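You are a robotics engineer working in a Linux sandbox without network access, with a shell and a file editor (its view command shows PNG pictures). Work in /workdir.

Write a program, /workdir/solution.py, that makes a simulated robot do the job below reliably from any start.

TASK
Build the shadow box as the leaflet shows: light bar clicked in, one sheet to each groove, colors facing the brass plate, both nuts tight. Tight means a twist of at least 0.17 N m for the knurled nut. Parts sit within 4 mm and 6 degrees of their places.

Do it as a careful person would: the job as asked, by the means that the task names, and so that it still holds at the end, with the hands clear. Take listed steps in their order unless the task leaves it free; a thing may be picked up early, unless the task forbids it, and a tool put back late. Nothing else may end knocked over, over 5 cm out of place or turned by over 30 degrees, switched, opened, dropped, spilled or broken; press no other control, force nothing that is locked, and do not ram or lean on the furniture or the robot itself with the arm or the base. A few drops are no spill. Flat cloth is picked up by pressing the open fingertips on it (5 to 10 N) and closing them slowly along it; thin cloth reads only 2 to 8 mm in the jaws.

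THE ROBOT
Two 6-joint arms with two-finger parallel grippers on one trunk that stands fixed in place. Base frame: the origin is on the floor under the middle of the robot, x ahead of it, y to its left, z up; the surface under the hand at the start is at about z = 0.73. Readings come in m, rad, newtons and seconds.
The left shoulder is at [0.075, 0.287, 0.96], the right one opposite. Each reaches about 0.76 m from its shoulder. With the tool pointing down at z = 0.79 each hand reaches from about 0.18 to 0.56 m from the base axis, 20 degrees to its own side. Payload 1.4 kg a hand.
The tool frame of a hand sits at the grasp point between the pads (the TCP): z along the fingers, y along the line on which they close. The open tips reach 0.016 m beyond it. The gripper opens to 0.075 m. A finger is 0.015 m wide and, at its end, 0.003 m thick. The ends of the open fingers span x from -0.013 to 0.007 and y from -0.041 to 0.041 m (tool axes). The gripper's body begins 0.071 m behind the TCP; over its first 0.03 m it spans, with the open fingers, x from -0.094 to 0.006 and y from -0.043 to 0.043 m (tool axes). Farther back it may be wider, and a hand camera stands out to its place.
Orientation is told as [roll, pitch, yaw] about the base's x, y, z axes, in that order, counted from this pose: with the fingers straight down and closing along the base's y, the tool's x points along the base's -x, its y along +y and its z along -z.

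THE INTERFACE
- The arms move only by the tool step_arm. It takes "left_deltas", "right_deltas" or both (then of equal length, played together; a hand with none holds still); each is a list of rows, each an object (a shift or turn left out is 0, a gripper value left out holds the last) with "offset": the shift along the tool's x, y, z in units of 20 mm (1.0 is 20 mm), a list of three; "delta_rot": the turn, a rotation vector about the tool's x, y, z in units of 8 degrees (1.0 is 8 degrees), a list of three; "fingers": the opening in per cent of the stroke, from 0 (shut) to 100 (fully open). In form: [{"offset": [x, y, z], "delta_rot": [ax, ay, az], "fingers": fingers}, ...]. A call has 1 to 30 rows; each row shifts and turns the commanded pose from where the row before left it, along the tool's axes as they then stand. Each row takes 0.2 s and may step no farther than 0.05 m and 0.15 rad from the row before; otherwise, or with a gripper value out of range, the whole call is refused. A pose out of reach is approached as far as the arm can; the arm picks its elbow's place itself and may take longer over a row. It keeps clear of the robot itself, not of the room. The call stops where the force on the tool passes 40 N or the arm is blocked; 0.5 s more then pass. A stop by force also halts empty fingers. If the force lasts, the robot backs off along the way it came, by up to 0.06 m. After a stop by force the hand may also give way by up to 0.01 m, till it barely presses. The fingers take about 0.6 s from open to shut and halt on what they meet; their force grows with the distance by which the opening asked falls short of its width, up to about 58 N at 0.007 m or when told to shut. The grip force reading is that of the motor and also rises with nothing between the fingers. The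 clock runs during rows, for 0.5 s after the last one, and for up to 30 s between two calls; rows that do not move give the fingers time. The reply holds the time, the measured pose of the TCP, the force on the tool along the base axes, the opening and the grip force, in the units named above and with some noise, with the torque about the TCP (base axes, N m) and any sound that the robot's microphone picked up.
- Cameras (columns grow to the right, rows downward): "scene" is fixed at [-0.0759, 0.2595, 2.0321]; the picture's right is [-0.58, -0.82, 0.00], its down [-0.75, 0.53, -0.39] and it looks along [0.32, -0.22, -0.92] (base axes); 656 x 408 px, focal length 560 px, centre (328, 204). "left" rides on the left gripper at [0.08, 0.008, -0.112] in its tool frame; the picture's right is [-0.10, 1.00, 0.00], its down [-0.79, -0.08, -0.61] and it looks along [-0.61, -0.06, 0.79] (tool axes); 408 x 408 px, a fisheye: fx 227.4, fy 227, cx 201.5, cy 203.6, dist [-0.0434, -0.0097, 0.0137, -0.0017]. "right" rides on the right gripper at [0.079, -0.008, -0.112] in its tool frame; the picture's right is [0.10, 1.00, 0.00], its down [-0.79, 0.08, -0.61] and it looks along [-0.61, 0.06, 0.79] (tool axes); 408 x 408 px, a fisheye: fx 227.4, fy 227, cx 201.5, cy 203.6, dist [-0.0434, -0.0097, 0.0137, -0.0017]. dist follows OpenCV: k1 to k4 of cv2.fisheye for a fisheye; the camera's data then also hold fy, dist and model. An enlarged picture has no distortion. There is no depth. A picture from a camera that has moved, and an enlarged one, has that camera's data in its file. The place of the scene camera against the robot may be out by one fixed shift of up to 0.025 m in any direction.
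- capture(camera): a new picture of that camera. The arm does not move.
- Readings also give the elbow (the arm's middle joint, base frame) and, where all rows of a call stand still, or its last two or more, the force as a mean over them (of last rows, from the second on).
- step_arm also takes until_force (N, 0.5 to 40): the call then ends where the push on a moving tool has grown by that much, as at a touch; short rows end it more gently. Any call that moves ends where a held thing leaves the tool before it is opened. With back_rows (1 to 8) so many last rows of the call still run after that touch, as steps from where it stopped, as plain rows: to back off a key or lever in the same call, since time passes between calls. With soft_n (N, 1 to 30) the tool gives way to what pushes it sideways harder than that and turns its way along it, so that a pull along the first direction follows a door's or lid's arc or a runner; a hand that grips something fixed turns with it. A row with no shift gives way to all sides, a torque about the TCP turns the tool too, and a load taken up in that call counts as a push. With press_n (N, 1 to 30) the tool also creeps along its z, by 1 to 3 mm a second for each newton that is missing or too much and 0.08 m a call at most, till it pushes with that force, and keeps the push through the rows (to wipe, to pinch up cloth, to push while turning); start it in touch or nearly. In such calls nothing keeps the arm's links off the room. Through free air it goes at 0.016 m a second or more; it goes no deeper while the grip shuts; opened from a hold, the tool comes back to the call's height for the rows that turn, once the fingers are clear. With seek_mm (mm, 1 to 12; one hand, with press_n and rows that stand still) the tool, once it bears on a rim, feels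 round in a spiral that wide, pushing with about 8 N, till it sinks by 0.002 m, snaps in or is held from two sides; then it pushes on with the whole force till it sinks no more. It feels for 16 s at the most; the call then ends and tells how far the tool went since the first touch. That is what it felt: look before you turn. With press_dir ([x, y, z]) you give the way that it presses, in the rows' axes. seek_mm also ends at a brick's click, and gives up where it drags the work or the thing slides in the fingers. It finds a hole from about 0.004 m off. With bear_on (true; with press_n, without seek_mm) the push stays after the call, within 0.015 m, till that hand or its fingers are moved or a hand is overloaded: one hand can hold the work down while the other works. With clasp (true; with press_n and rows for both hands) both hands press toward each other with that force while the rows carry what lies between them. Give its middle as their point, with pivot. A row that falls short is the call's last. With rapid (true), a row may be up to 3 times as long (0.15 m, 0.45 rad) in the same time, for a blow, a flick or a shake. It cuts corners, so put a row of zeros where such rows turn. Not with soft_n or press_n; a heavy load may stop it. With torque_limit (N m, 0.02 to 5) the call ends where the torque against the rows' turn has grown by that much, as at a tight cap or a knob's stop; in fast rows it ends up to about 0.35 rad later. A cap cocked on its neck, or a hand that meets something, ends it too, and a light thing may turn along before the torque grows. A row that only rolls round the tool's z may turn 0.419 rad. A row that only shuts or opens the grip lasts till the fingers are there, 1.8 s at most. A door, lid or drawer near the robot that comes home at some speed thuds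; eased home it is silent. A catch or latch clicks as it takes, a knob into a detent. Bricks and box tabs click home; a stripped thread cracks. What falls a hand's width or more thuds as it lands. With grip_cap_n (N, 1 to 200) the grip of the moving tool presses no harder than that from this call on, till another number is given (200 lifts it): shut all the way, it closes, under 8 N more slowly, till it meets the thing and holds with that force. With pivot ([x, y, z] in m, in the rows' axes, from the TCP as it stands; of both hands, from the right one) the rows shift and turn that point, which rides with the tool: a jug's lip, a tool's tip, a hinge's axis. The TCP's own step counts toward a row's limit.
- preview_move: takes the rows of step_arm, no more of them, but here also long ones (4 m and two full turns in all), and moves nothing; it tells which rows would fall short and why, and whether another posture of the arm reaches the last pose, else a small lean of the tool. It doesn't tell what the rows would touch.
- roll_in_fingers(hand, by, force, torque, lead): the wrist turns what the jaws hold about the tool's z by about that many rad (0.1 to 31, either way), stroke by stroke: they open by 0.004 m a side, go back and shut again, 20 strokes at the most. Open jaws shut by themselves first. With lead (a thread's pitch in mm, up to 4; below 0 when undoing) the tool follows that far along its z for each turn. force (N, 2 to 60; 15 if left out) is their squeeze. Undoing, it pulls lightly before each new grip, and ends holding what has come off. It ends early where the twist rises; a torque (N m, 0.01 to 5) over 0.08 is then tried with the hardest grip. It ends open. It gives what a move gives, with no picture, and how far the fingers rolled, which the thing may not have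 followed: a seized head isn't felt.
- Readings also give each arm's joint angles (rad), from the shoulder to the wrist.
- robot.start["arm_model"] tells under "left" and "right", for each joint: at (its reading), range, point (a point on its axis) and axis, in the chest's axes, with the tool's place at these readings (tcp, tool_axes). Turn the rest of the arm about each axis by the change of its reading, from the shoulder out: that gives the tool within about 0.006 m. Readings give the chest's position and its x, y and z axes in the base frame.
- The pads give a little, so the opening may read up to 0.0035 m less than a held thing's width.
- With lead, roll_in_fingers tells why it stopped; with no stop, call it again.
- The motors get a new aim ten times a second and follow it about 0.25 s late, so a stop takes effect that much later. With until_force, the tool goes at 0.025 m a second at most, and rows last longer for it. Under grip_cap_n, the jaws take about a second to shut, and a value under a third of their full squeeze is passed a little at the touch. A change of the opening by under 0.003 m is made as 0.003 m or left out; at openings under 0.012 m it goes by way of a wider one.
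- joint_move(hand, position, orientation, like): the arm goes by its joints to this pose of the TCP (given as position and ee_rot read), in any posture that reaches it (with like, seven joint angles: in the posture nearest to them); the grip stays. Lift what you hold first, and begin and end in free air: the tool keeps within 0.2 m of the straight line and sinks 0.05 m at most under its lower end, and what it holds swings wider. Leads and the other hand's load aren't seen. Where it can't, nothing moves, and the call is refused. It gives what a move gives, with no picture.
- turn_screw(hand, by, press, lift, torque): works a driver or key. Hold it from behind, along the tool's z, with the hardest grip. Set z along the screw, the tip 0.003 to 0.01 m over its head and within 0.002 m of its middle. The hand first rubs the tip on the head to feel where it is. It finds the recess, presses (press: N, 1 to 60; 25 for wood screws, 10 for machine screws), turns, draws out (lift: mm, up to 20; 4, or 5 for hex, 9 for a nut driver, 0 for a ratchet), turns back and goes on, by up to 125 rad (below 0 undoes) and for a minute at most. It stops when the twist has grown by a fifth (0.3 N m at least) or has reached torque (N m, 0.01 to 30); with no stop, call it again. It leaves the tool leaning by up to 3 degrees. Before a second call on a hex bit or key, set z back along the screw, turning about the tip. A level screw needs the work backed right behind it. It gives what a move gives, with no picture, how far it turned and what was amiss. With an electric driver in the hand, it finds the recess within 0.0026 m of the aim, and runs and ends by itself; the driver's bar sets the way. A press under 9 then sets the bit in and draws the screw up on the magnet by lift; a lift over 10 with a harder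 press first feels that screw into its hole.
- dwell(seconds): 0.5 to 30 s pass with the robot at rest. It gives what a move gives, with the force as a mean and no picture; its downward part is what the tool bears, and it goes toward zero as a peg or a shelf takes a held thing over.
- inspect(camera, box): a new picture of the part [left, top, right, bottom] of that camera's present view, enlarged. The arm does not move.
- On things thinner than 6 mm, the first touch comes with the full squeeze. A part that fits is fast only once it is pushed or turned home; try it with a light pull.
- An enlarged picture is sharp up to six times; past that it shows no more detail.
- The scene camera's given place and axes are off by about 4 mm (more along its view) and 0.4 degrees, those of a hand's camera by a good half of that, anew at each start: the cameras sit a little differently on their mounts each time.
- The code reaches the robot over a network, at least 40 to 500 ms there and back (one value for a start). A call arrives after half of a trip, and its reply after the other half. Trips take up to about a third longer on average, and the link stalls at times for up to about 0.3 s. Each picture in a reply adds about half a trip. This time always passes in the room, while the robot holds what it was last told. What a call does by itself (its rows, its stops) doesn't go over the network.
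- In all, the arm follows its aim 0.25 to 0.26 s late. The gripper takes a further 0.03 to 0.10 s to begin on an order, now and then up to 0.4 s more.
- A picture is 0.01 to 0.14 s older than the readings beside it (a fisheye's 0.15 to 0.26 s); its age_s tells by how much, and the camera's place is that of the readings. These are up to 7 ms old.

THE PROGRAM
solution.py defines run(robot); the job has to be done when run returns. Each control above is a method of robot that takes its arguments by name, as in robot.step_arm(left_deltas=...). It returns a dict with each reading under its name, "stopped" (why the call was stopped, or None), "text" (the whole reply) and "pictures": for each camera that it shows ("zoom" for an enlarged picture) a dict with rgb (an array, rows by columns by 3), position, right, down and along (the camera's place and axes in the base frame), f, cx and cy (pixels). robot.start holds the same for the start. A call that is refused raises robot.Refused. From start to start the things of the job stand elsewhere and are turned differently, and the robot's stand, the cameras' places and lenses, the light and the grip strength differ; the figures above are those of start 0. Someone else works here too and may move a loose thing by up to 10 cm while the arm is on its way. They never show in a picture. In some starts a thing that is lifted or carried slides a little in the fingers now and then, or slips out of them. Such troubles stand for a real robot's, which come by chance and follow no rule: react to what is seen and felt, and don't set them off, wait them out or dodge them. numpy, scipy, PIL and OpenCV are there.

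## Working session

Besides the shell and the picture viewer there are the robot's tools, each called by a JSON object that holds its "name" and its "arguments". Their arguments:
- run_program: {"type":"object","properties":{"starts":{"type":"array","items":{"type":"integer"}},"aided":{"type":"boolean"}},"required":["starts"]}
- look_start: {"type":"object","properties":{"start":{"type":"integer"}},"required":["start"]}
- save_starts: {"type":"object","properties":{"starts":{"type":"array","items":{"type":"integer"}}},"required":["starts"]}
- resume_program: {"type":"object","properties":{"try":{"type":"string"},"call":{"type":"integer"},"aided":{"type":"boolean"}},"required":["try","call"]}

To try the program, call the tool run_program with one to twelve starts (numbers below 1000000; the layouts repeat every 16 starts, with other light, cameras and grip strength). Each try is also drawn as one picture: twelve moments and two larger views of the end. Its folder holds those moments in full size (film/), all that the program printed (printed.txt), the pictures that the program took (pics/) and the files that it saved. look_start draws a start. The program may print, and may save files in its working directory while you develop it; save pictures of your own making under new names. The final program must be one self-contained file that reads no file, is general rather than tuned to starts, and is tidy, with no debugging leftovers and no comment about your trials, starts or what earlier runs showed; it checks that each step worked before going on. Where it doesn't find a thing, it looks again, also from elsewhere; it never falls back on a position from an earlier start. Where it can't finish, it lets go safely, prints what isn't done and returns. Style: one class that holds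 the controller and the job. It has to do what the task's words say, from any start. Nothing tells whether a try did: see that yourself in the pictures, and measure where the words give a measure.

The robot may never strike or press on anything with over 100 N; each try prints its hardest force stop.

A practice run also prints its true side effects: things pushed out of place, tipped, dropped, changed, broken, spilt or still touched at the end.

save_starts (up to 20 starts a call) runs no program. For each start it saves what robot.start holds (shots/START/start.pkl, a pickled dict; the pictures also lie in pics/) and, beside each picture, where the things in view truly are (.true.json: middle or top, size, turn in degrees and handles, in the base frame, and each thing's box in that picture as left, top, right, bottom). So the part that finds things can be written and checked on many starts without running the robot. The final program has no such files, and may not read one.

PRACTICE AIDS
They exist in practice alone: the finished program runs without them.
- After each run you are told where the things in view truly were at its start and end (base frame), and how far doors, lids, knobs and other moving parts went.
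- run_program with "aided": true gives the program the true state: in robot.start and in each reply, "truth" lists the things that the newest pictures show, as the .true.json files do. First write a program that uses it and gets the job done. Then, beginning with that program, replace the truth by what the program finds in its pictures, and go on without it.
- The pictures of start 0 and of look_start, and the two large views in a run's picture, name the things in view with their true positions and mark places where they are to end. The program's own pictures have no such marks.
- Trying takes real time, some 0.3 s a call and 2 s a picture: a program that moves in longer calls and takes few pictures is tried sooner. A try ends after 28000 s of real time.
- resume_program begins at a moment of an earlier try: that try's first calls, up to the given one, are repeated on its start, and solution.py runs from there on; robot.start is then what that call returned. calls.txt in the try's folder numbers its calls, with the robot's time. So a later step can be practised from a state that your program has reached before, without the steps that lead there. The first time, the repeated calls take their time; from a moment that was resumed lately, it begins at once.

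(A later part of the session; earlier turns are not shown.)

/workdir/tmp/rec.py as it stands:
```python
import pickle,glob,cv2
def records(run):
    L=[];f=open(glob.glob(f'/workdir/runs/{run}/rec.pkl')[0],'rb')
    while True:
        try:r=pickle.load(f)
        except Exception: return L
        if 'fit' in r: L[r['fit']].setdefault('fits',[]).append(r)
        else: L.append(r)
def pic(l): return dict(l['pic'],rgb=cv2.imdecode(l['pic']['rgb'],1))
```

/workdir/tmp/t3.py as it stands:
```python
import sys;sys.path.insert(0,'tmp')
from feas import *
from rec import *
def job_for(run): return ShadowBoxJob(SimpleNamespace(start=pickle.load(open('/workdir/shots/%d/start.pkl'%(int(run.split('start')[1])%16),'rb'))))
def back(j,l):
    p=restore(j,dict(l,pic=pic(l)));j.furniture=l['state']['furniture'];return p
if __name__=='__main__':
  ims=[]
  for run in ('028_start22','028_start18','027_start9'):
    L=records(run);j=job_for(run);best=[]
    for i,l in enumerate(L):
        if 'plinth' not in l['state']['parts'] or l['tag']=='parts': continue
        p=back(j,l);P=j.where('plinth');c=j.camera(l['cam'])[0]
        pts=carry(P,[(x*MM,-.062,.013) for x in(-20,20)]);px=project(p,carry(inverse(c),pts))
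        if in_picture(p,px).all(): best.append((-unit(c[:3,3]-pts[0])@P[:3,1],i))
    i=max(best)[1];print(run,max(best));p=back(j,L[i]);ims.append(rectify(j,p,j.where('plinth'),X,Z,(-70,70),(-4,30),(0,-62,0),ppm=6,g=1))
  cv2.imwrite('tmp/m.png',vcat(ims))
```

```bash
cd /workdir && cat src/h_hold.py src/i_seat.py
```

```text
    # ------------------------------------------------------------ taking hold

    def holds(self, hand, name):
        """Tells if the fingers' gap is the part's width, whichever way it is held."""
        form = self.parts[name].form
        closing = self.where(hand)[:3, 1] @ self.where(name)[:3, :3]
        width = np.ptp(form.corners[:, 2]) if abs(closing[2]) > 0.9 else form.width
        return max(width - 3.5 * MM, 0.6 * MM) < self.arms[hand].gap < width + 2 * MM

    def take_hold(self, hand, name, grasp, gap, way=Z):
        """Brings the open fingers round a part, looking twice on the way, and shuts them."""
        self.grip(hand, gap)
        self.travel(hand, frame(0.035 * way) @ self.where(name) @ grasp)
        for height, doubt in ((0.022, 4), (0, 1)):
            self.loosen(name, spread(doubt, doubt, doubt / 4, yaw=doubt / 2))
            if not self.look(hand, name):
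                raise Setback(f"the {name} is not where it was", name)
            self.glide(hand, frame(height * way) @ self.where(name) @ grasp, pace=0.008)
        self.grip(hand, 0)
        if not self.holds(hand, name):
            self.grip(hand, gap)
            raise Setback(f"the fingers have missed the {name}", name)

    def take_over(self, hand, name, grasp):
        """Enters a part as held: the pads have centred and squared it."""
        askew = twist_of(inverse(self.where(hand)) @ self.where(name) @ grasp)
        self.put(name, nudge(askew * (1, 0, 1, 0, 1, 0)) @ inverse(grasp), spread(), hand)
        self.loosen(name, spread(1, 0.3, 1, 0.5, 1.5, 1))
        self.unlearn(hand, WEIGHT, 0.0, 1.0)
        self.relax(hand)

    def attach(self, name, parent, doubt):
        self.put(name, inverse(self.where(parent)) @ self.where(name), doubt, parent)

    def relax(self, hand):
        """Takes the strain out of an arm that has been held back."""
        self.play(hand, [self.arms[hand].joints])

    def rise(self, hand, height):
        """Goes up as far as the arm reaches, and takes a load out from under the robot's shelf."""
        outward = [SHELF_FRONT + 0.035 - self.outline(name)[:, 0].min() for name in self.load(hand)]
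        poses = [spot(max([0, *outward]), 0, h) @ self.where(hand)
                 for h in np.arange(height, 0.015, -0.01)]
        self.glide(hand, next((pose for pose in poses if self.reaches(hand, pose, 0.04)), poses[-1]))

    def take(self, hand, name, plans, gap, height):
        """Picks a part up by the best of some plans (cost, grasp, place); returns the place."""
        self.begin(hand, name)
        here, plinth, held = self.where(name), self.where("plinth"), name in self.load(hand)
        if held:
            plans = [(0, inverse(self.parts[name].pose), place) for _, _, place in plans]
        options = [(cost - 0.1 * here[:3, 0] @ (plinth @ place)[:3, 0],
                    [pose @ grasp for pose in (here, lifted(here, 0.035), plinth @ place,
                                               lifted(plinth @ place, height))][2 * held:])
                   for cost, grasp, place in plans]
        _, grasp, place = plans[self.best_pose(hand, options, gap - 6 * MM, [name])[0]]
        if not held:
            self.take_hold(hand, name, grasp, gap)
            self.take_over(hand, name, grasp)
            self.rise(hand, height)
        return place

    # ------------------------------------------------------------ sliding things over the table

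    def haul(self, hand, poses):
        """Moves against friction in short legs, each led by the level force that the last took."""
        arm, last = self.arms[hand], self.where(hand)
        for pose in [*poses, poses[-1]]:
            count = int(np.linalg.norm((pose - last)[:3, 3]) / 0.022) + 1
            for k in range(count):
                give = (screws(hand, arm.joints) / STIFFNESS).T
                load = np.linalg.lstsq(give, arm.wish - arm.joints, rcond=1e-3)[0]
                lead = (give @ (load * (1, 1, 0, 1, 1, 1))).clip(-0.15, 0.15)
                goal = self.joints_for(hand, lifted(between(last, pose, (k + 1) / count), MM))
                self.play(hand, np.linspace(arm.wish, goal + 0.8 * lead, 4)[1:], free=False)
            last = pose

    def drag(self, hand, name, grasp, poses):
        """Pinches a wall of a thing and slides the thing through these poses."""
        gap = self.parts[name].form.width + 5.5 * MM
        self.take_hold(hand, name, grasp, gap)
        self.attach(name, hand, spread(1, 1, 1, 1, 1, 1))
        try:
            self.haul(hand, [pose @ grasp for pose in poses])
        finally:
            pose = self.where(name)
            self.put(name, spot(*pose[:2, 3], TABLE, heading(pose)), spread(5, 5, yaw=4))
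            self.relax(hand)
            self.grip(hand, gap)
        self.rise(hand, 0.035)
        if not self.look(hand, name):
            raise Setback(f"the {name} has not come along", name)

    def face_plinth(self):
        """Turns the plinth's brass plate to the robot, where both hands reach all of it."""
        x, y, _ = self.middle
        goal = spot(max(0.28, x - 0.135), y - np.clip(y, -0.02, 0.02), TABLE, -np.pi / 2)
        for _ in range(5):
            self.find_plinth()
            pose = self.where("plinth")
            angle = wrap(heading(goal) - heading(pose))
            if abs(angle) < 6 * DEG and np.linalg.norm((pose - goal)[:3, 3]) < 0.015:
                return
            plans = []
            for hand in HANDS:
                ways = []
                for side, midway, share in product(both(1), (0.33, 0.36, 0.39, 0.42), (1, 0.5)):
                    grasp = pinch((-20 * side, 50.8, 21.5), np.pi / 2 * (1 - side))
                    poses = [spot(max(midway, x - 0.12), y, TABLE, heading(pose) + share * angle * k)
                             for k in np.linspace(0, 1, 9)] + [goal] * (share == 1)
                    ways.append((1 - share + abs(midway - pose[0, 3]), grasp, poses))
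                options = [(cost, [lifted(p @ grasp, 0.01) for p in (lifted(pose, 0.025), pose, *poses)])
                           for cost, grasp, poses in ways]
                number, cost = self.best_pose(hand, options, 0.028, ["plinth"])
                plans.append((cost, hand, *ways[number][1:]))
            _, hand, grasp, poses = min(plans, key=lambda plan: plan[0])
            self.park(OTHER[hand])
            self.drag(hand, "plinth", grasp, poses)
        raise Setback("the plinth does not turn", "plinth")

    def slide_tray(self, hand, distance):
        """Slides a hand's tray away from the robot by its rim, or toward it."""
        name = TRAYS[hand]
        self.begin(hand, name)
        start = self.where(name)
        goal = spot(distance) @ start
        grasps = [pinch((x, y, 5.5), yaw) for x in (0, -30, 30, -56, 56, -90, 90) for y in both(158.1)
                  for yaw in (0, np.pi)]
        options = [(abs(grasp[0, 3]) * 10 + 0.3 * (carry(start, grasp[:3, 3] * distance)[0] < start[0, 3])
                    + np.exp(-joint_room(self.joints_for(hand, goal @ grasp)) / (4 * DEG)),
                    [start @ grasp, lifted(start @ grasp, 0.035)]) for grasp in grasps]
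        grasp = grasps[self.best_pose(hand, options, 9 * MM, [name])[0]]
        try:
            self.drag(hand, name, grasp, [goal])
        finally:
            self.slid[hand] += (self.where(name) - start)[0, 3]

    def fetch_tray(self, hand, nearest):
        """Brings a tray to where its hand reaches the racks."""
        x = self.where(TRAYS[hand])[0, 3]
        if not nearest - 0.012 < x < 0.425:
            self.slide_tray(hand, np.clip(x, nearest, 0.41) - x)

    def return_trays(self):
        for hand in HANDS:
            while abs(self.slid[hand]) > 0.03:
                self.slide_tray(hand, -self.slid[hand])
        self.park_both()

    # ------------------------------------------------------------ setting in

    def foot(self, name):
        corners = self.parts[name].form.corners
        return corners[corners[:, 2] < MM]

    def off_place(self, name, place):
        """How far a part's foot is beside and above its place on the plinth."""
        foot = self.foot(name)
        shifts = carry(inverse(self.where("plinth") @ place) @ self.where(name), foot) - foot
        return np.linalg.norm(shifts[:, :2], axis=1).max(), shifts[:, 2].mean()

    def over(self, name, place, height=0.0):
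        """The tool's pose that holds a part over its place on the plinth."""
        return lifted(self.where("plinth") @ place, height) @ inverse(self.parts[name].pose)

    def sight(self, name, stray):
        """Measures a part against the plinth with all cameras at hand."""
        self.loosen("plinth", spread(1, 1, yaw=0.5))
        middle = carry(self.where(name), self.foot(name)).mean(0)
        about = np.vstack([self.outline(name), middle + 0.06 * np.vstack([COMPASS, Z, -Z])])
        strays = [(name, stray), ("plinth", spread(6, 6, yaw=3))]
        for _ in range(2):
            seen = [self.look(camera, name, *self.woodwork("plinth", name), about=about,
                              strays=strays) for camera in self.cameras]
            if seen[0]:
                return
        raise Setback(f"the {name} is not seen over its place", name, "plinth")

    def sight_load(self, name):
        if not self.holds(self.parts[name].parent, name):
            raise Setback(f"the {name} has slipped from the fingers", name)
        self.loosen(name, spread(0.5, 0.2, 0.5, 0.4, 0.7, 0.3))
        self.sight(name, spread(7, 0.2, 5, 0.5, 4, 3))

    def bring(self, hand, name, place, rim, yaws=()):
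        """Carries a part over its place; the other hand may watch it, facing one of the yaws."""
        poses = [self.over(name, place, rim + height * MM) for height in (35, 30, 25, 20, 15)]
        self.travel(hand, next((p for p in poses if self.reaches(hand, p, 0.06)), poses[-1]))
        self.cameras = [hand]
        if len(yaws):
            foot = carry(lifted(self.where("plinth") @ place, rim + 8 * MM), self.foot(name))
            if self.watch(OTHER[hand], np.vstack(np.linspace(foot, foot.mean(0), 4)[:3]), yaws):
                self.cameras.insert(0, OTHER[hand])
        self.sight_load(name)

    def dab(self, hand, name, place, rim, toe):
        """Tries a part on an opening; a toe goes in first and is drawn to its end of the slot."""
        def tipped(angle, inset, depth):
            tilt = frame(toe - inset * MM * unit(toe)) @ spin(np.cross(Z, unit(toe)) * angle * DEG)
            return lifted(place, rim - depth * MM) @ tilt @ frame(-toe)

        self.glide(hand, self.over(name, tipped(2, 1.5, -3)))
        if self.off_place(name, tipped(2, 1.5, -3))[0] < 1.8 * MM:
            moves = (2, 1.5, 3), (2, -1.5, 3.5), (1, -1.5, 4), (0, 0, 7)
            self.glide(hand, *[self.over(name, tipped(*move)) for move in moves], pace=2 * MM,
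                       free=False)
        return self.off_place(name, place)[1] < max(rim - 4.5 * MM, 2.5 * MM)

    def sink(self, hand, name, place, height):
        """Lowers a part to a height over its place, and tells if it has got there."""
        self.glide(hand, self.over(name, place, height), pace=6 * MM, free=False)
        return self.off_place(name, place)[1] < height + 5 * MM

    def enter(self, hand, name, place, rim, toe=0 * Z, stages=()):
        """Works a part into an opening, whose rim it meets at this height, and on down by stages."""
        for attempt in range(24):
            if attempt % 3 == 0:
                self.glide(hand, self.over(name, place, rim + 8 * MM))
                self.sight_load(name)
            if self.dab(hand, name, place, rim, toe * (-1) ** (attempt // 6)):
                if all(self.sink(hand, name, place, height * MM) for height in stages):
                    return
        raise Setback(f"the {name} does not go in")

    def press(self, hand, name, place, force):
        """Pushes a part down on its place and returns how high above it the part stays."""
        self.sink(hand, name, place, 0)
        self.play(hand, [self.arms[hand].wish] * 3, free=False, push=-force * Z)
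        return self.off_place(name, place)[1]

    def confirm(self, name, place, aside, height):
        beside, above = self.off_place(name, place)
        if beside > aside or above > height:
            raise Setback(f"the {name} is not in its place")

    def let_go(self, hand, name, place, gap, doubt):
        self.relax(hand)
        self.put(name, place, doubt, "plinth")
        self.grip(hand, gap)
        self.unlearn(hand, WEIGHT, 0.0, 0.3)
        self.rise(hand, 0.04)

    def leave(self, hand, name, place, gap, doubt):
        """Lets go of a part that is seen to be home, and sees that it stays there."""
        self.sight_load(name)
        self.confirm(name, place, 10 * MM, 8 * MM)
        self.let_go(hand, name, place, gap, doubt)
        self.sight(name, spread(3, 3, 5, 1, 2, 1))
        self.confirm(name, place, 4 * MM, 2.5 * MM)
        self.put(name, place, doubt, "plinth")
        if len(self.cameras) > 1:
            self.park(OTHER[hand])

    def set_down(self, hand, name, place, gap):
        """Stands a part where the other hand reaches it."""
        self.bring(hand, name, place, 0)
        self.glide(hand, self.over(name, place, 5 * MM))
        self.glide(hand, self.over(name, place, -4 * MM), pace=2 * MM, free=False)
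        self.let_go(hand, name, place, gap, spread(2, 2, yaw=2))
        self.park(hand)
```

```bash
cd /workdir && cat src/j_steps.py src/k_main.py; cat dev/devjob.py dev/build.sh; for f in tmp/s.sh tmp/l.sh tmp/seg.sh; do echo "== $f"; cat $f; done
```

```text
    # ------------------------------------------------------------ the leaflet's steps

    def right_bar(self):
        """Takes the bar up from lying on its side, and hands it over with its lamps on top."""
        name = "light bar"
        if not self.load("right"):
            self.find_front("right", name)
        plans = [(tilt / 50 + x / 100, inverse(BAR.rests[1]) @ pinch((x, 0, 1.5), np.pi, tilt * DEG),
                  spot(0, 0, 0.19, -np.pi / 2) @ spin(X * 45 * DEG))
                 for x in (-30, 50) for tilt in (0, 10)]
        self.travel("right", self.over(name, self.take("right", name, plans, 28 * MM, 0.04)))
        grasp = pinch((14, 0, 7), np.pi)
        self.take_hold("left", name, grasp, 20 * MM, self.where(name)[:3, 2])
        self.take_over("left", name, grasp)
        self.grip("right", 32 * MM)
        self.glide("right", self.where("right") @ spot(z=-0.04))
        self.park("right")

    def fit_bar(self):
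        name = "light bar"
        if self.parts[name].parent != "left":
            self.begin("right", name)
            if self.parts[name].parent == "wood tray":
                self.fetch_tray("right", 0)
            if self.where(name)[2, 2] < 0.8:
                self.right_bar()
        hand = "left" if self.load("left") else "right"
        plans = [(tilt / 50 + abs(x) / 500, pinch((x, 0, 7), yaw, tilt * DEG),
                  spot(0, 35 * MM, 22 * MM, way))
                 for x in (-20, 0, 20) for yaw in (0, np.pi) for tilt in (0, 10, 20) for way in (0, np.pi)]
        place = self.take(hand, name, plans, 16 * MM, 0.04)
        self.bring(hand, name, place, 4.5 * MM, fan(45, 30) * HANDS[hand])
        self.enter(hand, name, place, 4.5 * MM)
        for force in (8, 14, 20, 26, 32):
            self.press(hand, name, place, force)
            if "heard" in self.reply["text"]:
                break
        else:
            raise Setback("the light bar has not clicked")
        self.leave(hand, name, place, 14 * MM, spread(0.3, 0.3, 1))

    def take_side(self, hand, name, places):
        side = HANDS[hand]
        plans = [(abs(tilt) / 40 + k / 10, pinch((0, 21 * side, 110), 90 * DEG * side, tilt * DEG), place)
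                 for tilt in (-10, 0, 10, 20, 30) for k, place in enumerate(places)]
        return self.take(hand, name, plans, 26 * MM, 0.05)

    def fit_side(self, hand):
        name, side = hand + " side", HANDS[hand]
        if hand == "right" and self.parts[name].parent in ("paper tray", "left"):
            halts = [spot(x * MM, y * MM, 26 * MM, -np.pi / 2) for x, y in ((0, 0), (0, -30), (-15, -40))]
            self.set_down("left", name, self.take_side("left", name, halts), 26 * MM)
        place = self.take_side(hand, name, [spot(-78.25 * MM * side, 0, 8 * MM, np.pi / 2 * (1 - side))])
        self.bring(hand, name, place, 18 * MM, fan(60, 60) * side)
        self.enter(hand, name, place, 18 * MM, -50 * MM * side * Y, [4])
        for force in (4, 10, 20):
            if self.press(hand, name, place, force) < 1.5 * MM:
                break
        self.leave(hand, name, place, 21 * MM, spread(0.3, 0.3, 0.3, 0.2, 0.7, 0.2))

    def sort_trays(self):
        for hand, nearest in (("left", 0.345), ("right", 0)):
            self.begin(hand, TRAYS[hand])
            self.fetch_tray(hand, nearest)
            self.sort_sheets(hand)

    def fit_sheet(self, name):
        hand = "left" if name in RACKED["left"] else "right"
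        place = spot(0, (3 - list(SHEETS).index(name)) * 14 * MM, 26 * MM)
        plans = [(abs(x) / 500 + tilt / 200, pinch((x, 0, 100), np.pi / 2 * (1 - HANDS[hand]), tilt * DEG), place)
                 for x in (-30, -15, 0, 15, 30) for tilt in range(0, 41, 5)]
        self.take(hand, name, plans, 20 * MM, 0.122)
        self.bring(hand, name, place, 114 * MM, np.r_[fan(35, 30), fan(130, 15)] * HANDS[hand])
        self.enter(hand, name, place, 114 * MM, stages=[98, 75, 1])
        self.leave(hand, name, place, 7 * MM, spread(2, 0.5, 0.5, 0.3, 0.3, 0.3))

    def fit_lid(self):
        hand, name = "right", "lid"
        plans = [(abs(yaw % 180 - 90) / -300 + tilt / 30, pinch((0, 0, 21), yaw * DEG, tilt * DEG),
                  spot(z=140 * MM, yaw=way))
                 for yaw in range(0, 360, 15) for tilt in (0, 10) for way in (0, np.pi)]
        place = self.take(hand, name, plans, 36 * MM, 0.05)
        self.bring(hand, name, place, 27 * MM, fan(-60, 60))
        self.enter(hand, name, place, 27 * MM, stages=[12])
        self.press(hand, name, place, 3)
        self.leave(hand, name, place, 34 * MM, spread(0.5, 0.5, 0.3, 0.2, 0.2, 0.3))

    def take_nut(self, hand, name, targets, yaws):
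        """Picks a nut up, to be held over one of the targets with the hand turned one of these ways."""
        self.begin(hand, name)
        here, plinth = heading(self.where(name)), heading(self.where("plinth"))
        plans = [(0.1 * k, pinch((0, 0, 3), first * DEG - here),
                  spot(*np.array(target) * MM, LID_TOP, (last - first) * DEG + here - plinth))
                 for first in range(-90, 91, 15) for k, last in enumerate(yaws) for target in targets]
        return self.take(hand, name, plans, 32 * MM, 0.04)

    def start_nut(self, hand):
        """Slips a nut over a rod, down to where the thread begins."""
        name, side = NUTS[hand], HANDS[hand]
        if hand == "left" and self.parts[name].parent in (None, "wood tray", "right"):
            halt = self.take_nut("right", name, [(-35, -35), (0, -42)], (60, 45, 75, 90))
            self.set_down("right", name, halt, 32 * MM)
        place = self.take_nut(hand, name, [(-99 * side, 0)], -side * np.array([45, 30, 60]))
        self.bring(hand, name, place, 15 * MM)
        self.enter(hand, name, place, 15 * MM)
        self.press(hand, name, place, 0)
        self.relax(hand)
        self.put(name, lifted(place, 6 * MM), spread(0.3, 0.3, 0.6), "plinth")
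        self.grip(hand, 38 * MM)

    def round_nut(self, name, yaw):
        return frame(self.where(name)[:3, 3]) @ pinch((0, 0, 4), yaw)

    def facing(self, hand):
        """The hand's turn about the upright, counted so that it does not jump within its range."""
        middle = -HANDS[hand] * 45 * DEG
        return middle + wrap(heading(self.where(hand) @ frame(rotation=DOWN)) - middle)

    def sweep(self, hand, name):
        """The hand's turns, clockwise, for the longest stroke that it can make on a nut."""
        yaws = np.arange(105, -106, -7.5) * DEG - HANDS[hand] * 45 * DEG
        fine = [self.reaches(hand, self.round_nut(name, yaw), 0.06) for yaw in yaws]
        return max(np.split(yaws, np.flatnonzero(np.diff(fine)) + 1)[not fine[0]::2], key=len)

    def wind_back(self, hand, name, yaw):
        """Turns the open hand round a nut for a new stroke; returns the nut's height over the lid."""
        now = self.facing(hand)
        turns = np.linspace(now, yaw, int(abs(yaw - now) / 0.135) + 2)[1:]
        self.glide(hand, *[self.round_nut(name, a) for a in turns], pace=0.05)
        self.sight_nut(hand, name)
        self.glide(hand, self.round_nut(name, yaw))
        return self.parts[name].pose[2, 3] - LID_TOP

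    def sight_nut(self, hand, name):
        """Measures a nut on its rod, if it can be against the box."""
        self.loosen("plinth", spread(1.5, 1.5, yaw=1))
        self.loosen(name, spread(z=0.25))
        picture = self.photo(hand, carry(self.where(name), 5 * NUT.corners))
        if not any(self.see(picture, name, *others, strays=[("plinth", spread(6, 6, yaw=3))])
                   for others in (self.woodwork("plinth"), [])):
            raise Setback(f"the {name} is not seen on its rod", "plinth")

    def twist(self, hand, name):
        """Turns a nut on in small steps, and tells if it takes the twist that is asked for."""
        proofs = 0
        for yaw in self.facing(hand) - np.arange(1, 26) * 3 * DEG:
            pose = self.round_nut(name, yaw)
            if proofs == 3 or not self.reaches(hand, pose, 0.02):
                break
            self.glide(hand, pose, pace=0.05, free=False, push=-BEARING * Z)
            proofs += self.reply[hand + "_torque"][2] > TIGHT + WRIST_FRICTION
        return proofs >= 2

    def stroke(self, hand, name, yaws, seating):
        """Turns a nut on, near its seat bearing down to keep the box still; returns angle and tightness."""
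        self.grip(hand, 0)
        start, tight = self.facing(hand), False
        if self.holds(hand, name):
            try:
                self.play(hand, [self.arms[hand].wish] * 3, free=False, push=-BEARING * Z * seating)
                self.glide(hand, *[self.round_nut(name, yaw) for yaw in yaws], pace=0.05,
                           free=False, push=self.arms[hand].push, torque_limit=1.5 * TIGHT)
            except Setback:
                tight = seating and self.holds(hand, name) and self.twist(hand, name)
        angle = start - self.facing(hand)
        self.relax(hand)
        self.grip(hand, 38 * MM)
        self.parts[name].pose = lifted(self.parts[name].pose, -angle / (2 * np.pi) * PITCH)
        return angle, tight

    def screw(self, hand, slack=-np.inf):
        """Turns a nut till it is tight or stands a given slack over the lid; returns the angle."""
        name, total = NUTS[hand], 0
        self.begin(hand, name)
        yaws = self.sweep(hand, name)
        if np.linalg.norm((self.where(hand) - self.round_nut(name, 0))[:3, 3]) > 8 * MM:
            self.grip(hand, 38 * MM)
            self.travel(hand, lifted(self.round_nut(name, yaws[0]), 0.025))
            self.sight_nut(hand, name)
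        for _ in range(int(70 / (yaws[0] - yaws[-1]))):
            height = self.wind_back(hand, name, yaws[0])
            angle, done = (0, True) if height < slack else self.stroke(hand, name, yaws, height < 3 * MM)
            total += angle
            if done:
                self.rise(hand, 0.03)
                return total
        raise Setback(f"the {name} does not come tight")

    def tighten_nuts(self):
        """Goes from nut to nut, as one may ease the other, till one is found tight as it stands."""
        for count, hand in enumerate([*HANDS] * 4):
            if self.screw(hand) < 65 * DEG and count >= 2:
                return
        raise Setback("the nuts do not stay tight")

    # ------------------------------------------------------------ the whole job

    def steps(self):
        return [("find the parts", self.survey),
                ("turn the plinth", self.face_plinth),
                ("click in the light bar", self.fit_bar),
                *[(f"set in the {hand} side", partial(self.fit_side, hand)) for hand in ("right", "left")],
                ("tell the sheets apart", self.sort_trays),
                *[(f"slide in the {name}", partial(self.fit_sheet, name)) for name in SHEETS],
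                ("put on the lid", self.fit_lid),
                ("start the right nut", partial(self.start_nut, "right")),
                ("run down the right nut", partial(self.screw, "right", 2 * MM)),
                ("start the left nut", partial(self.start_nut, "left")),
                ("tighten the nuts", self.tighten_nuts),
                ("put the trays back", self.return_trays)]

    def recover(self, lost):
        """Notes what has to be looked for again after a setback."""
        for hand in HANDS:
            self.relax(hand)
            for name in self.load(hand):
                if not self.holds(hand, name):
                    self.attach(name, None, spread())
                    lost += (name,)
        for name in lost:
            parent = self.parts[name].parent
            if parent in BASES:
                self.missing.add(parent)
            if parent is None or name in LOOSE and parent in TRAYS.values():
                self.missing.add(name)

    def attempt(self, step):
        """Tries a step a few times, and tells if it has worked."""
        lost = None
        for _ in range(5):
            try:
                if lost is not None:
                    self.recover(lost)
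                step()
                return True
            except Setback as setback:
                print(f"Setback: {setback}.")
                lost = setback.lost
        return False

    def run(self):
        steps = self.steps()
        while steps and self.attempt(steps[0][1]):
            steps.pop(0)
        if steps:
            print("Not done: " + ", ".join(title for title, _ in steps) + ".")
        else:
            print("The shadow box is built.")


def run(robot):
    ShadowBoxJob(robot).run()

import pickle, time, traceback, base64, zlib, re
LOG = open('log.txt', 'w'); REC = open('rec.pkl', 'wb')
def say(*a): print(*a, file=LOG, flush=True)
class Counted:
    def __init__(self, robot, n=0): self.r = robot; self.n = n; self.start = robot.start; self.Refused = robot.Refused; self.t = 0; self.truth = []; self.known = {}; self.watch(robot.start)
    def watch(self, r):
        if not r.get('truth'): return
        self.truth = r['truth']; T = {}
        for t in r['truth']: T.setdefault(t['name'], []).append(np.r_[np.array(t['centre']) / MM, t.get('yaw', 0), t.get('tilt', 0)])
        for n, ps in T.items():
            old = self.known.setdefault(n, [])
            for p in ps:
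                if not any(np.linalg.norm((p - q)[:3]) < 6 and abs(p - q)[4] < 4 for q in old[-40:] if len(ps) > 1 or 'nut' in n or 'side' in n or q is old[-1]):
                    if old: say('   truth#%d %s %s' % (self.n, n, np.round(p).astype(int)))
                    old.append(p)
    def __getattr__(self, name):
        f = getattr(self.r, name)
        def call(**k):
            self.n += 1
            r = f(**k); self.t = r.get('t', self.t)
            extra = [l for l in r['text'].split('\n') if l.strip() and not re.match(r'(t:|left_|right_|chest|left joints|right joints|picture|camera|stops so far)', l)]
            if name not in ('inspect', 'capture') and extra: say('   #%d %s: %s' % (self.n, name, ' | '.join(extra)[:600]))
            self.watch(r)
            return r
        return call
class Dev(ShadowBoxJob):
    missing = set(); done = 0; aims = None; tag = 'start'; shots = 0
    def __init__(self, robot, ck=None):
        if ck is None: super().__init__(Counted(robot)); return
        d = pickle.loads(zlib.decompress(base64.b64decode(ck)))
        self.robot = Counted(robot, d.pop('calls')); self.__dict__.update(d); self.shots = 0
        for n, p in self.parts.items(): p.form = form_of(n)
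        for a in self.arms.values(): a.push = getattr(a, 'push', 0 * Z)
        self.note(robot.start) if 'left_position' in robot.start else None
    def check(self, tag):
        d = {k: v for k, v in self.__dict__.items() if k not in ('robot', 'parts', 'reply', 'lenses')}
        d['parts'] = {n: SimpleNamespace(**{**vars(p), 'form': None}) for n, p in self.parts.items()}
        d['lenses'] = {n: dict(l, rgb=np.zeros(l['rgb'].shape[:2], bool)) for n, l in self.lenses.items()}
        d['calls'] = self.robot.n
        pickle.dump(d, open('ck_%d.pkl' % self.robot.n, 'wb')); say('== %s: checkpoint %d t=%.0f cpu=%.0f' % (tag, self.robot.n, self.robot.t, time.process_time()))
    def steps(self):
        def wrapped(title, step):
            def f():
                self.tag = title.split(' the ')[-1]; self.aims = None
                try: step()
                except Setback as e: say('!! %s: %s @%s' % (self.tag, e, '>'.join(l.name for l in traceback.extract_tb(e.__traceback__)[1:]))); self.peek(); raise
                self.done += 1; self.peek(False); self.check(title)
            return f
        return [(t, wrapped(t, s)) for t, s in super().steps()][self.done:STOP]
    def peek(self, tell=True):
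        if PEEK:
            self.robot.capture(camera='scene'); T = true_poses(self.robot.truth); out = []
            for n in self.things().keys() - HANDS.keys():
                ps = T.get(n) or T.get(n.split()[-1])
                if ps:
                    d = min((p - self.where(n) for p in ps), key=lambda d: np.linalg.norm(d[:3, 3]))[:3, 3] / MM
                    if np.linalg.norm(d) > 14: out.append('%s %s' % (n, np.round(d)))
            if out and tell: say('   ?? model off:', *out)
    def recover(self, lost):
        self.check('before recovery %s' % (lost,)); self.aims = None
        try: super().recover(lost)
        except Setback as e: say('!! recovery: %s' % e); raise
    def develop(self, hand, picture):
        self.shots += 1
        pickle.dump(dict(number=self.shots - 1, cam=hand, pic=dict(picture, rgb=cv2.imencode('.png', picture['rgb'])[1]), tag=self.tag, r={k: v for k, v in self.reply.items() if k not in ('pictures', 'text', 'truth')}, truth=self.robot.truth, call=self.robot.n, state=self.snapshot()), REC); REC.flush()
        return dict(super().develop(hand, picture), number=self.shots - 1)
    def match(self, picture, names):
        f = super().match(picture, names); f.number = picture['number']; f.names = names; self.tried.append(f)
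        pickle.dump(dict(fit=picture['number'], names=names, q=f.quality, px=f.marks.pixels if f.count else None, hits=f.marks.hits if f.count else None), REC)
        return f
    tried = []
    def pick_out(self, hand, name, *a):
        Dev.tried = []; r = super().pick_out(hand, name, *a); p = r.start[1][name] @ nudge(r.change[self.parts[name].index:][:6]) if r else np.eye(4)
        say(' pick[%d] %s %s %s' % (r.number if r else -1, hand, name, 'at %s %.0f' % (np.round(p[:3, 3] / MM), heading(p) / DEG) if r and r.likeness > LIKELY else 'NONE'), ' '.join('%.2f' % max(f.likeness, g.likeness) for f, g in zip(self.tried[::2], self.tried[1::2])), *['ev %.0f/%.0f' % (f.evidence, g.evidence) for f, g in zip(self.tried[::2], self.tried[1::2]) if r is f or r is g]); return r
    def find_front(self, hand, name):
        super().find_front(hand, name); say(' front[%d] %s %s' % (self.shots - 1, name, heading(self.where(name)) // DEG), *['%.0f/%.2f' % (f.evidence, f.likeness) for f in self.tried[-2:]])
    def see(self, picture, *names, **k):
        h = picture['hand']; before = {n: inverse(self.where(h)) @ self.where(n) for n in names[:2]}; Dev.tried = []
        r = super().see(picture, *names, **k); f = max(self.tried, key=lambda f: f.quality)
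        say(' see[%d] %s q%s n%d s%.1f%s' % (picture['number'], h, '/'.join('%.2f' % f.quality for f in self.tried), f.count, f.surprise, '' if r else ' FAIL'),
            '; '.join('%s %s' % (n, show(inverse(before[n]) @ inverse(self.where(h)) @ self.where(n))) for n in before), ' '.join('%.2f/%d' % (f.marks.hits[f.marks.part == k].sum() / max(1, (f.marks.part == k).sum()), (f.marks.part == k).sum()) for k in range(len(names))) if f.count and len(names) > 1 else '')
        if self.aims and r: say('      rel', show(inverse(self.where('plinth') @ self.aims[1]) @ self.where(self.aims[0])))
        return r
    def bring(self, hand, name, place, *a): self.aims = name, place; super().bring(hand, name, place, *a)
    def off_place(self, name, place): say('   off', name, show(inverse(self.where('plinth') @ place) @ self.where(name))); return super().off_place(name, place)
    def sort_sheets(self, hand):
        super().sort_sheets(hand); say(' sorted', [(n, round(self.parts[n].pose[1, 3] / MM)) for n in RACKED[hand]])
    def stroke(self, hand, name, yaws, *a):
        r = super().stroke(hand, name, yaws, *a); say(' stroke', name, round((yaws[0] - yaws[-1]) / DEG), 'turned %.0f' % (r[0] / DEG), r[1], 'h %.1f' % (self.parts[name].pose[2, 3] / MM - 152), [(t['centre'][2], t['yaw']) for t in self.robot.truth if 'nut' in t['name'] or 'lid' in t['name']]); return r
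    def watch(self, hand, *a):
        r = super().watch(hand, *a); say(' watch', hand, r, round(heading(self.where(hand) @ frame(rotation=DOWN)) / DEG)); return r
    def grip(self, hand, gap, **k):
        g = super().grip(hand, gap, **k); say(' grip %s %.1f -> %.1f (%.0f N)' % (hand, gap / MM, g / MM, self.reply[hand + '_grip_force'])); return g
    def play(self, hand, path, *a, **k):
        try: super().play(hand, path, *a, **k)
        finally:
            arm = self.arms[hand]
            say(' move#%d %s rows %d at %s lag %s F %s Tz %.2f gap %.1f' % (self.robot.n, hand, len(path), np.round(self.where(hand)[:3, 3] / MM).astype(int), np.round(self.err(hand, self.true_tool(hand, arm.wish)[0]), 1), arm.force, self.reply[hand + '_torque'][2], arm.gap / MM))
    def snapshot(self):
        return dict(mount={h: a.mount for h, a in self.arms.items()}, cov=self.covariance.astype(np.float32), errors={h: a.errors.copy() for h, a in self.arms.items()},
            parts={n: (p.index, p.pose.copy(), p.parent) for n, p in self.parts.items()}, furniture=self.furniture, missing=set(self.missing))
    def err(self, hand, pose):
        a = self.where(hand); return np.r_[(a[:3, 3] - pose[:3, 3]) / MM, twist_of(a @ inverse(pose))[3:] / DEG]
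def P(p, yaw=0, tilt=0, lean=0): return frame(p, pointing(yaw * DEG, tilt * DEG, lean * DEG))
CK = None; STOP = None; PEEK = True
def body(j): j.run()
def run(robot):
    j = Dev(robot, CK)
    try: body(j)
    except Exception: tb = traceback.format_exc().split('\n'); say('!! ERROR', ' '.join([l.split()[-1] for l in tb if 'File' in l] + tb[-2:])); print(tb[-2]); j.check('fail')
    REC.flush(); say('end t=%.0f' % j.robot.t)
#!/bin/bash
# usage: dev/build.sh 'python line or file' [run_startN call] -> solution.py
cd /workdir; cat src/[a-y]_*.py dev/dbg.py dev/devjob.py > solution.py
if [ -f "$1" ]; then cat "$1" >> solution.py; else echo "$1" >> solution.py; fi
if [ -n "$2" ]; then python3 -c "
import base64,zlib,glob
f=glob.glob('runs/$2/ck_$3.pkl')[0]
print('CK=%r'%base64.b64encode(zlib.compress(open(f,'rb').read())).decode())" >> solution.py; fi
python3 -m py_compile solution.py && echo built
== tmp/s.sh
#!/bin/bash
# s.sh RUN [pattern]: summary of a batch
for d in $(ls -dv /workdir/runs/$1_start*); do echo "--${d##*start}: $(grep '^==' $d/log.txt | grep -v recovery | tail -1 | cut -c4-) $(tail -1 $d/log.txt | cut -c1-12)"; grep -E "${2:-^!!|FAIL|NONE|step_arm: [^h]|thud|\?\?}" $d/log.txt | sed 's/  */ /g; s/; the commanded pose is now the measured one//; s/\[ /[/g' | cut -c1-${W:-130} | uniq | head -${N:-8}; done
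== tmp/l.sh
#!/bin/bash
# l.sh RUN_START [grep pattern] : short log
cut -c1-${W:-200} /workdir/runs/${1/_/_start}/log.txt | sed 's/  */ /g; s/\[ /[/g; s/ \]/]/g' | grep -E "${2:-.}"
== tmp/seg.sh
#!/bin/bash
# seg.sh RUN_START from-regex to-regex filter-regex [width]
sed -n "/$2/,/$3/p" /workdir/runs/${1/_/_start}/log.txt | grep -E "$4" | sed 's/  */ /g; s/\[ /[/g; s/ \]/]/g; s/; the commanded pose is now the measured one//; s/ 0.00\/0//g; s/\b0\.\([0-9]\)/.\1/g' | cut -c1-${5:-150}
```

```bash
cd /workdir && N=14 W=170 tmp/s.sh 039; cat tmp/w.py | head -40; cat tmp/sd.py; cat tmp/ed.py
```

```text
--23: slide in the front pane: checkpoint 698 t=1343 cpu=130 end t=1611
 pick[23] left paper tray NONE 0.16 0.51 0.46 0.33 0.36 0.14 0.30 0.19 0.40 ev 177/-155
 pick[55] right left nut NONE 0.07 0.51 0.22 0.00 0.00 0.00 0.00 0.00 ev 10/10
 pick[63] right left nut NONE 0.08 0.00 ev -37/-37
 pick[67] right left nut NONE 0.00 0.55 0.00 0.00 0.00 0.27 0.09 ev 14/13
!! moon: the moon is not in its place @fit_sheet>leave>confirm
!! moon: the fingers have missed the moon @fit_sheet>take>take_hold
 see[168] right q0.27/0.29/0.43/0.24/0.11/0.14/0.11/0.08/0.07/0.08/0.06/0.05 n630 s2.7 FAIL moon [-0. 0. 0.] [0. -0. 0.]; plinth [-0. 0. 0.] [0. -0. 0.] 0.43/274 0.60/27 
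!! moon: the moon is not in its place @fit_sheet>leave>confirm
!! lid: the lid is not in its place @fit_lid>leave>confirm
 ?? model off: lid [1. 4. -17.]
!! lid: the lid is not in its place @fit_lid>leave>confirm
 ?? model off: moon [11. 15. 1.] lid [-1. 7. -17.] squirrel [12. 22. 1.] left side [24. 19. 1.] fir [11. 16. 1.] right side [0. 21. 1.] back board [11. 13. 1.] rabbit [12
 see[259] left q0.13/0.12/0.23/0.12/0.21/0.11/0.20/0.09/0.24/0.15/0.06/0.10 n572 s3.3 FAIL lid [-0. 0. 0.] [-0. 0. 0.]; plinth [-0. 0. 0.] [0. -0. -0.] 0.36/214 0.23/182 
 see[261] left q0.12/0.17/0.20/0.20/0.19/0.18/0.24/0.13/0.10/0.13/0.07/0.13 n593 s3.4 FAIL lid [0. -0. -0.] [-0. 0. -0.]; plinth [0. -0. 0.] [0. -0. -0.] 0.36/237 0.23/18
--24: put the trays back: checkpoint 843 t=1520 cpu=95 end t=1520
!! lid: the lid is not in its place @fit_lid>leave>confirm
 #779 step_arm: stopped in row 17 (left hand): the torque grew by the amount asked
 #810 step_arm: stopped in row 14 (right hand): the torque grew by the amount asked
 #832 step_arm: stopped in row 4 (left hand): the torque grew by the amount asked
--25: put the trays back: checkpoint 864 t=1717 cpu=101 end t=1717
 #354 step_arm: right hand out of reach, approached as far as the arm can: row 21 (row 21: the arm would meet the robot's body; short by 0.009 m and 0.052 rad)
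 #355 step_arm: right hand out of reach, approached as far as the arm can: row 4 (row 4: the arm would meet the robot's body; short by 0.003 m and 0.035 rad)
 see[175] left q0.32/0.33/0.25/0.33 n644 s1.1 FAIL lid [0. 0. 0.] [-0. -0. 0.]; plinth [0. -0. 0.] [-0. -0. 0.] 0.32/271 0.60/230 0.39/77 0.72/66
!! lid: the lid is not in its place @fit_lid>leave>confirm
 #802 step_arm: stopped in row 16 (left hand): the torque grew by the amount asked
 #830 step_arm: stopped in row 15 (right hand): the torque grew by the amount asked
 #854 step_arm: stopped in row 3 (left hand): the torque grew by the amount asked
--26: slide in the front pane: checkpoint 653 t=1170 cpu=141 end t=1862
 pick[53] right left nut NONE 0.08 0.21 0.00 0.00 0.00 0.00 0.00 ev -7/-7
 pick[60] right left nut NONE 0.07 0.00 0.00 0.00 ev -39/-40
 pick[65] right left nut NONE 0.00 0.00 0.00 0.00 0.00 0.00 0.00 ev -inf/-inf
!! front pane: the front pane is not in its place @fit_sheet>leave>confirm
 ?? model off: front pane [14. 5. -5.] cat [14. 4. 1.] squirrel [14. 4. 1.] lid [14. 4. -0.] plinth [14. 4. -0.] right nut [15. 5. -0.] back board [13. 6. 1.] moon [14. 5
!! lid: the lid does not go in @fit_lid>enter
 ?? model off: front pane [14. 13. 1.] cat [14. 13. 1.] squirrel [14. 13. 1.] lid [15. 8. 0.] plinth [14. 13. -0.] right nut [15. 5. -0.] back board [13. 16. 1.] moon [14
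!! lid: the lid does not go in @fit_lid>enter
 ?? model off: front pane [14. 12. 1.] cat [13. 13. 1.] squirrel [13. 13. 1.] lid [15. 8. 1.] plinth [13. 13. -0.] right nut [15. 5. -0.] back board [13. 16. 1.] moon [13
!! lid: the lid does not go in @fit_lid>enter
 ?? model off: front pane [14. 11. 1.] cat [14. 13. 1.] squirrel [13. 12. 1.] lid [16. 7. -1.] plinth [13. 12. -0.] right nut [15. 5. -0.] back board [13. 15. 1.] moon [1
!! lid: the lid is not in its place @fit_lid>leave>confirm
 ?? model off: front pane [14. 11. 1.] cat [14. 12. 1.] squirrel [14. 11. 1.] lid [13. 8. -7.] plinth [14. 11. -0.] right nut [15. 5. -0.] back board [13. 14. 1.] moon [1
!! lid: the lid does not go in @fit_lid>enter
--27: put the trays back: checkpoint 887 t=1950 cpu=117 end t=1950
 pick[45] right left nut NONE 0.06 0.00 0.27 0.00 0.00 0.00 0.00 ev -1/-1
 #788 step_arm: stopped in row 15 (left hand): the torque grew by the amount asked
 #816 step_arm: stopped in row 15 (right hand): the torque grew by the amount asked
 #842 step_arm: stopped in row 4 (left hand): the torque grew by the amount asked
--28: put the trays back: checkpoint 947 t=1731 cpu=154 end t=1731
 #208 step_arm: stopped in row 6 (left hand): the held thing left the tool
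!! left side: the left arm has stopped: stopped in row 6 (left hand): the held thing left the tool @fit_side>take_side>take>rise>glide>play>play
 ?? model off: squirrel [-124. 2. 0.] left side [9. 2. -43.] front pane [-53. -0. -0.] fir [124. 2. 0.] back board [49. 0. -0.] rabbit [-124. 1. 0.] moon [61. 2. 0.] cat 
 pick[79] left left side NONE 0.50 0.16 0.18 0.17 0.14 0.19 0.16 0.20 0.53 ev 67/-96
!! sheets apart: the left arm finds no free way @sort_trays>fetch_tray>slide_tray>drag>take_hold>travel>route
 ?? model off: squirrel [-124. 2. 0.] front pane [-53. 0. -0.] fir [124. 2. 0.] back board [49. 1. -0.] rabbit [-124. 1. 0.] moon [61. 2. 0.] cat [62. 2. 0.]
 #565 step_arm: stopped in row 6 (right hand): the held thing left the tool
!! right nut: the right arm has stopped: stopped in row 6 (right hand): the held thing left the tool @start_nut>bring>bring>travel>swing>play>play
 ?? model off: right nut [-1. -0. -141.]
 #581 step_arm: stopped in row 2 (right hand): the held thing left the tool
!! right nut: the right arm has stopped: stopped in row 2 (right hand): the held thing left the tool @start_nut>take_nut>take>rise>glide>play>play
 ?? model off: right nut [-4. -0. -17.]
!! right nut: the fingers have missed the right nut @start_nut>take_nut>take>take_hold
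 #836 step_arm: stopped in row 17 (left hand): the torque grew by the amount asked
--29: put the trays back: checkpoint 802 t=1422 cpu=110 end t=1422
 pick[52] right left nut NONE 0.07 0.00 0.00 0.00 0.00 0.00 0.00 ev -28/-28
 #730 step_arm: stopped in row 15 (left hand): the torque grew by the amount asked
 #759 step_arm: stopped in row 14 (right hand): the torque grew by the amount asked
 #787 step_arm: stopped in row 3 (left hand): the torque grew by the amount asked
--30: put the trays back: checkpoint 782 t=1483 cpu=92 end t=1483
 #716 step_arm: stopped in row 15 (left hand): the torque grew by the amount asked
 #744 step_arm: stopped in row 15 (right hand): the torque grew by the amount asked
 #769 step_arm: stopped in row 3 (left hand): the torque grew by the amount asked
--31: put the trays back: checkpoint 781 t=1491 cpu=87 end t=1491
 #311 step_arm: right hand out of reach, approached as far as the arm can: row 22 (row 22: the arm would meet the robot's body; short by 0.009 m and 0.052 rad)
 #312 step_arm: right hand out of reach, approached as far as the arm can: row 9 (row 9: the arm would meet the robot's body; short by 0.003 m and 0.035 rad)
 #339 step_arm: right hand out of reach, approached as far as the arm can: row 28 (row 28: the arm would meet the robot's body; short by 0.009 m and 0.035 rad)
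 #340 step_arm: right hand out of reach, approached as far as the arm can: row 2 (row 2: the arm would meet the robot's body; short by 0.003 m and 0.017 rad)
 #714 step_arm: stopped in row 16 (left hand): the torque grew by the amount asked
 #743 step_arm: stopped in row 14 (right hand): the torque grew by the amount asked
 #771 step_arm: stopped in row 3 (left hand): the torque grew by the amount asked
--32: put the trays back: checkpoint 876 t=1561 cpu=102 end t=1561
!! lid: the lid is not in its place @fit_lid>leave>confirm
 ?? model off: right nut [11. 10. -0.] left nut [17. 9. -0.]
 #808 step_arm: stopped in row 15 (left hand): the torque grew by the amount asked
 #837 step_arm: stopped in row 15 (right hand): the torque grew by the amount asked
 #860 step_arm: stopped in row 3 (left hand): the torque grew by the amount asked
--36: click in the light bar: checkpoint 153 t=236 cpu=20 end t=425
 #164 step_arm: stopped in row 5 (left hand): the held thing left the tool
!! right side: the left arm has stopped: stopped in row 5 (left hand): the held thing left the tool @fit_side>set_down>bring>bring>travel>swing>play>play
 ?? model off: left side [-21. -6. 0.] moon [45. -5. 0.] front pane [-80. -8. -0.] cat [46. -10. 0.] plinth [-27. -2. 0.] light bar [-27. -3. 0.] lid [-27. 0. -0.] back b
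 pick[69] right right side NONE 0.05 0.10 0.09 0.24 0.27 0.19 0.12 0.08 0.11 ev 107/-29
 pick[77] right right side NONE 0.01 0.16 0.23 0.15 0.11 0.17 0.16 0.17 0.07 ev -106/-27
 pick[92] right right side NONE 0.04 0.21 0.14 0.25 0.09 0.10 0.12 0.34 0.15 ev -14/-109
 pick[100] right right side NONE 0.04 0.19 0.28 0.29 0.21 0.33 0.30 ev -76/-13
!! right side: the right side is not to be found @fit_side>take_side>take>begin>find
 ?? model off: left side [-21. -6. 0.] moon [45. -5. 0.] front pane [-80. -8. -0.] cat [46. -10. 0.] plinth [-27. -2. 0.] light bar [-27. -3. 0.] lid [-27. 0. -0.] back b
 pick[106] right right side NONE 0.05 0.21 0.06 0.27 0.09 0.10 0.07 0.11 0.06 ev 106/-100
 pick[115] right right side NONE 0.05 0.15 0.22 0.16 0.15 0.16 0.16 0.18 0.09 ev -113/-29
 pick[124] right right side NONE 0.04 0.31 0.10 0.24 0.13 0.08 0.10 0.18 0.15 ev -4/-29
 pick[138] right right side NONE 0.04 0.19 0.27 0.29 0.22 0.33 0.31 ev -71/-13
!! right side: the right side is not to be found @fit_side>take_side>take>begin>find
--37: slide in the fir: checkpoint 337 t=603 cpu=56 end t=735
 see[125] right q0.39/0.39/0.39/0.39 n1134 s1.0 FAIL squirrel [0. -0. 0.] [-0. -0. -0.]; plinth [-0. 0. 0.] [0. 0. 0.] 0.88/116 0.07/362 0.69/415 0.14/241
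 see[127] right q0.39/0.40/0.38/0.40 n1136 s0.7 FAIL squirrel [-0. 0. 0.] [0. 0. -0.]; plinth [0. 0. 0.] [0. -0. 0.] 0.88/117 0.07/362 0.69/416 0.15/241
!! squirrel: the squirrel is not seen over its place @fit_sheet>leave>sight_load>sight
 pick[134] right plinth NONE 0.08 0.08 0.09 0.08 0.12 0.09 0.09 0.07 0.09 ev -115/-132
 pick[146] right plinth NONE 0.09 0.11 0.07 0.08 0.08 0.09 0.12 0.11 0.08 ev -109/-131
 pick[154] right plinth NONE 0.08 0.10 0.10 0.08 0.16 0.12 0.08 0.07 0.09 ev -202/-125
 pick[168] right plinth NONE 0.08 0.10 0.11 0.12 0.08 0.08 0.09 0.12 0.15 ev -213/-127
!! squirrel: the plinth is not to be found @fit_sheet>take>begin>find_plinth>find
 ?? model off: left nut [-13. -210. 0.]
 pick[177] right plinth NONE 0.08 0.12 0.08 0.06 0.12 0.08 0.10 0.17 0.10 ev -71/-129
 pick[183] right plinth NONE 0.08 0.09 0.09 0.12 0.10 0.06 0.11 0.08 0.09 ev -111/-127
 pick[195] right plinth NONE 0.07 0.10 0.08 0.09 0.07 0.14 0.11 0.11 0.08 ev -203/-135
 pick[208] right plinth NONE 0.08 0.09 0.12 0.11 0.07 0.08 0.08 0.09 0.16 ev -209/-119
!! squirrel: the plinth is not to be found @fit_sheet>take>begin>find_plinth>find
import sys,cv2,numpy as np;sys.path.insert(0,'/workdir/tmp')
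from rec import *
# w.py ncols scale run:sel,sel ... [raw] : pictures with the best fit's marks
n=int(sys.argv[1]);S=int(408*float(sys.argv[2]));ims=[]
for a in sys.argv[3:]:
  if a=='raw': continue
  run,ws=a.split('=');L=records(run.replace('_','_start'));sel=[]
  for w in ws.split(','):
    if w[0].isdigit() or w[0]=='-':
        a=w.split(':');sel+=[i%len(L) for i in range(int(a[0]),int(a[-1])+1)]
    else: sel+=[i for i,l in enumerate(L) if l['tag']==w]
  for i in sel:
    im=pic(L[i])['rgb'][...,::-1];k=S/max(im.shape[:2])
    im=cv2.resize((255*(im/255.)**.8).astype(np.uint8),None,fx=k,fy=k,interpolation=cv2.INTER_CUBIC)
    for f in sorted(L[i].get('fits',[]),key=lambda f:f['q'])[-1:] if 'raw' not in sys.argv else []:
        if f['px'] is not None:
            for p,h in zip(f['px'],f['hits']): cv2.circle(im,(int(p[0]*k*16-8),int(p[1]*k*16-8)),12,(0,255,0) if h>.4 else (0,0,255),-1,cv2.LINE_AA,4)
    im=np.pad(im,((0,S-im.shape[0]),(0,S-im.shape[1]),(0,0)));cv2.putText(im,f"{run[4:]}:{i} {L[i]['cam'][0]} {L[i]['tag']}",(4,16),0,.5,(255,0,255),1);ims.append(im)
ims+=[ims[0]*0]*(-len(ims)%n)
cv2.imwrite('/workdir/tmp/m.png',np.vstack([np.hstack(ims[i:i+n]) for i in range(0,len(ims),n)]))
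import sys;sys.path.insert(0,'tmp')
from t3 import *
for s in sys.argv[1:]:
    L=records(s.replace('_','_start'));print('--',s);last=None
    for i,l in enumerate(L):
        P=l['state']['parts']
        if P['left side'][2]!='plinth' or P['right side'][2]!='plinth' or l['tag']==last: continue
        last=l['tag']
        if last not in('back board','moon','cat','front pane','lid','right nut'): continue
        T=[(t['tilt'],) for t in l['truth'] if 'side' in t['name']]
        print(i,last[:5],*[np.round(twist_of(inverse(spot(-78.25*MM*sd,0,8*MM,np.pi/2*(1-sd)))@P[h+' side'][1])/np.repeat([MM,DEG],3),1)[[0,1,2,4]] for h,sd in HANDS.items()],[t[0] for t in T],end=' ')
        f=max(l.get('fits',[{'q':0}]),key=lambda f:f['q']);print()
import os;os.chdir('/workdir')
def sub(f,a,b,c=1):
    s=open(f).read(); assert a in s,(f,a); open(f,'w').write(s.replace(a,b,c))
def cut(f,a,b,new):
    s=open(f).read();i=s.index(a);k=s.index(b,i) if b else len(s);open(f,'w').write(s[:i]+new+s[k:])
```

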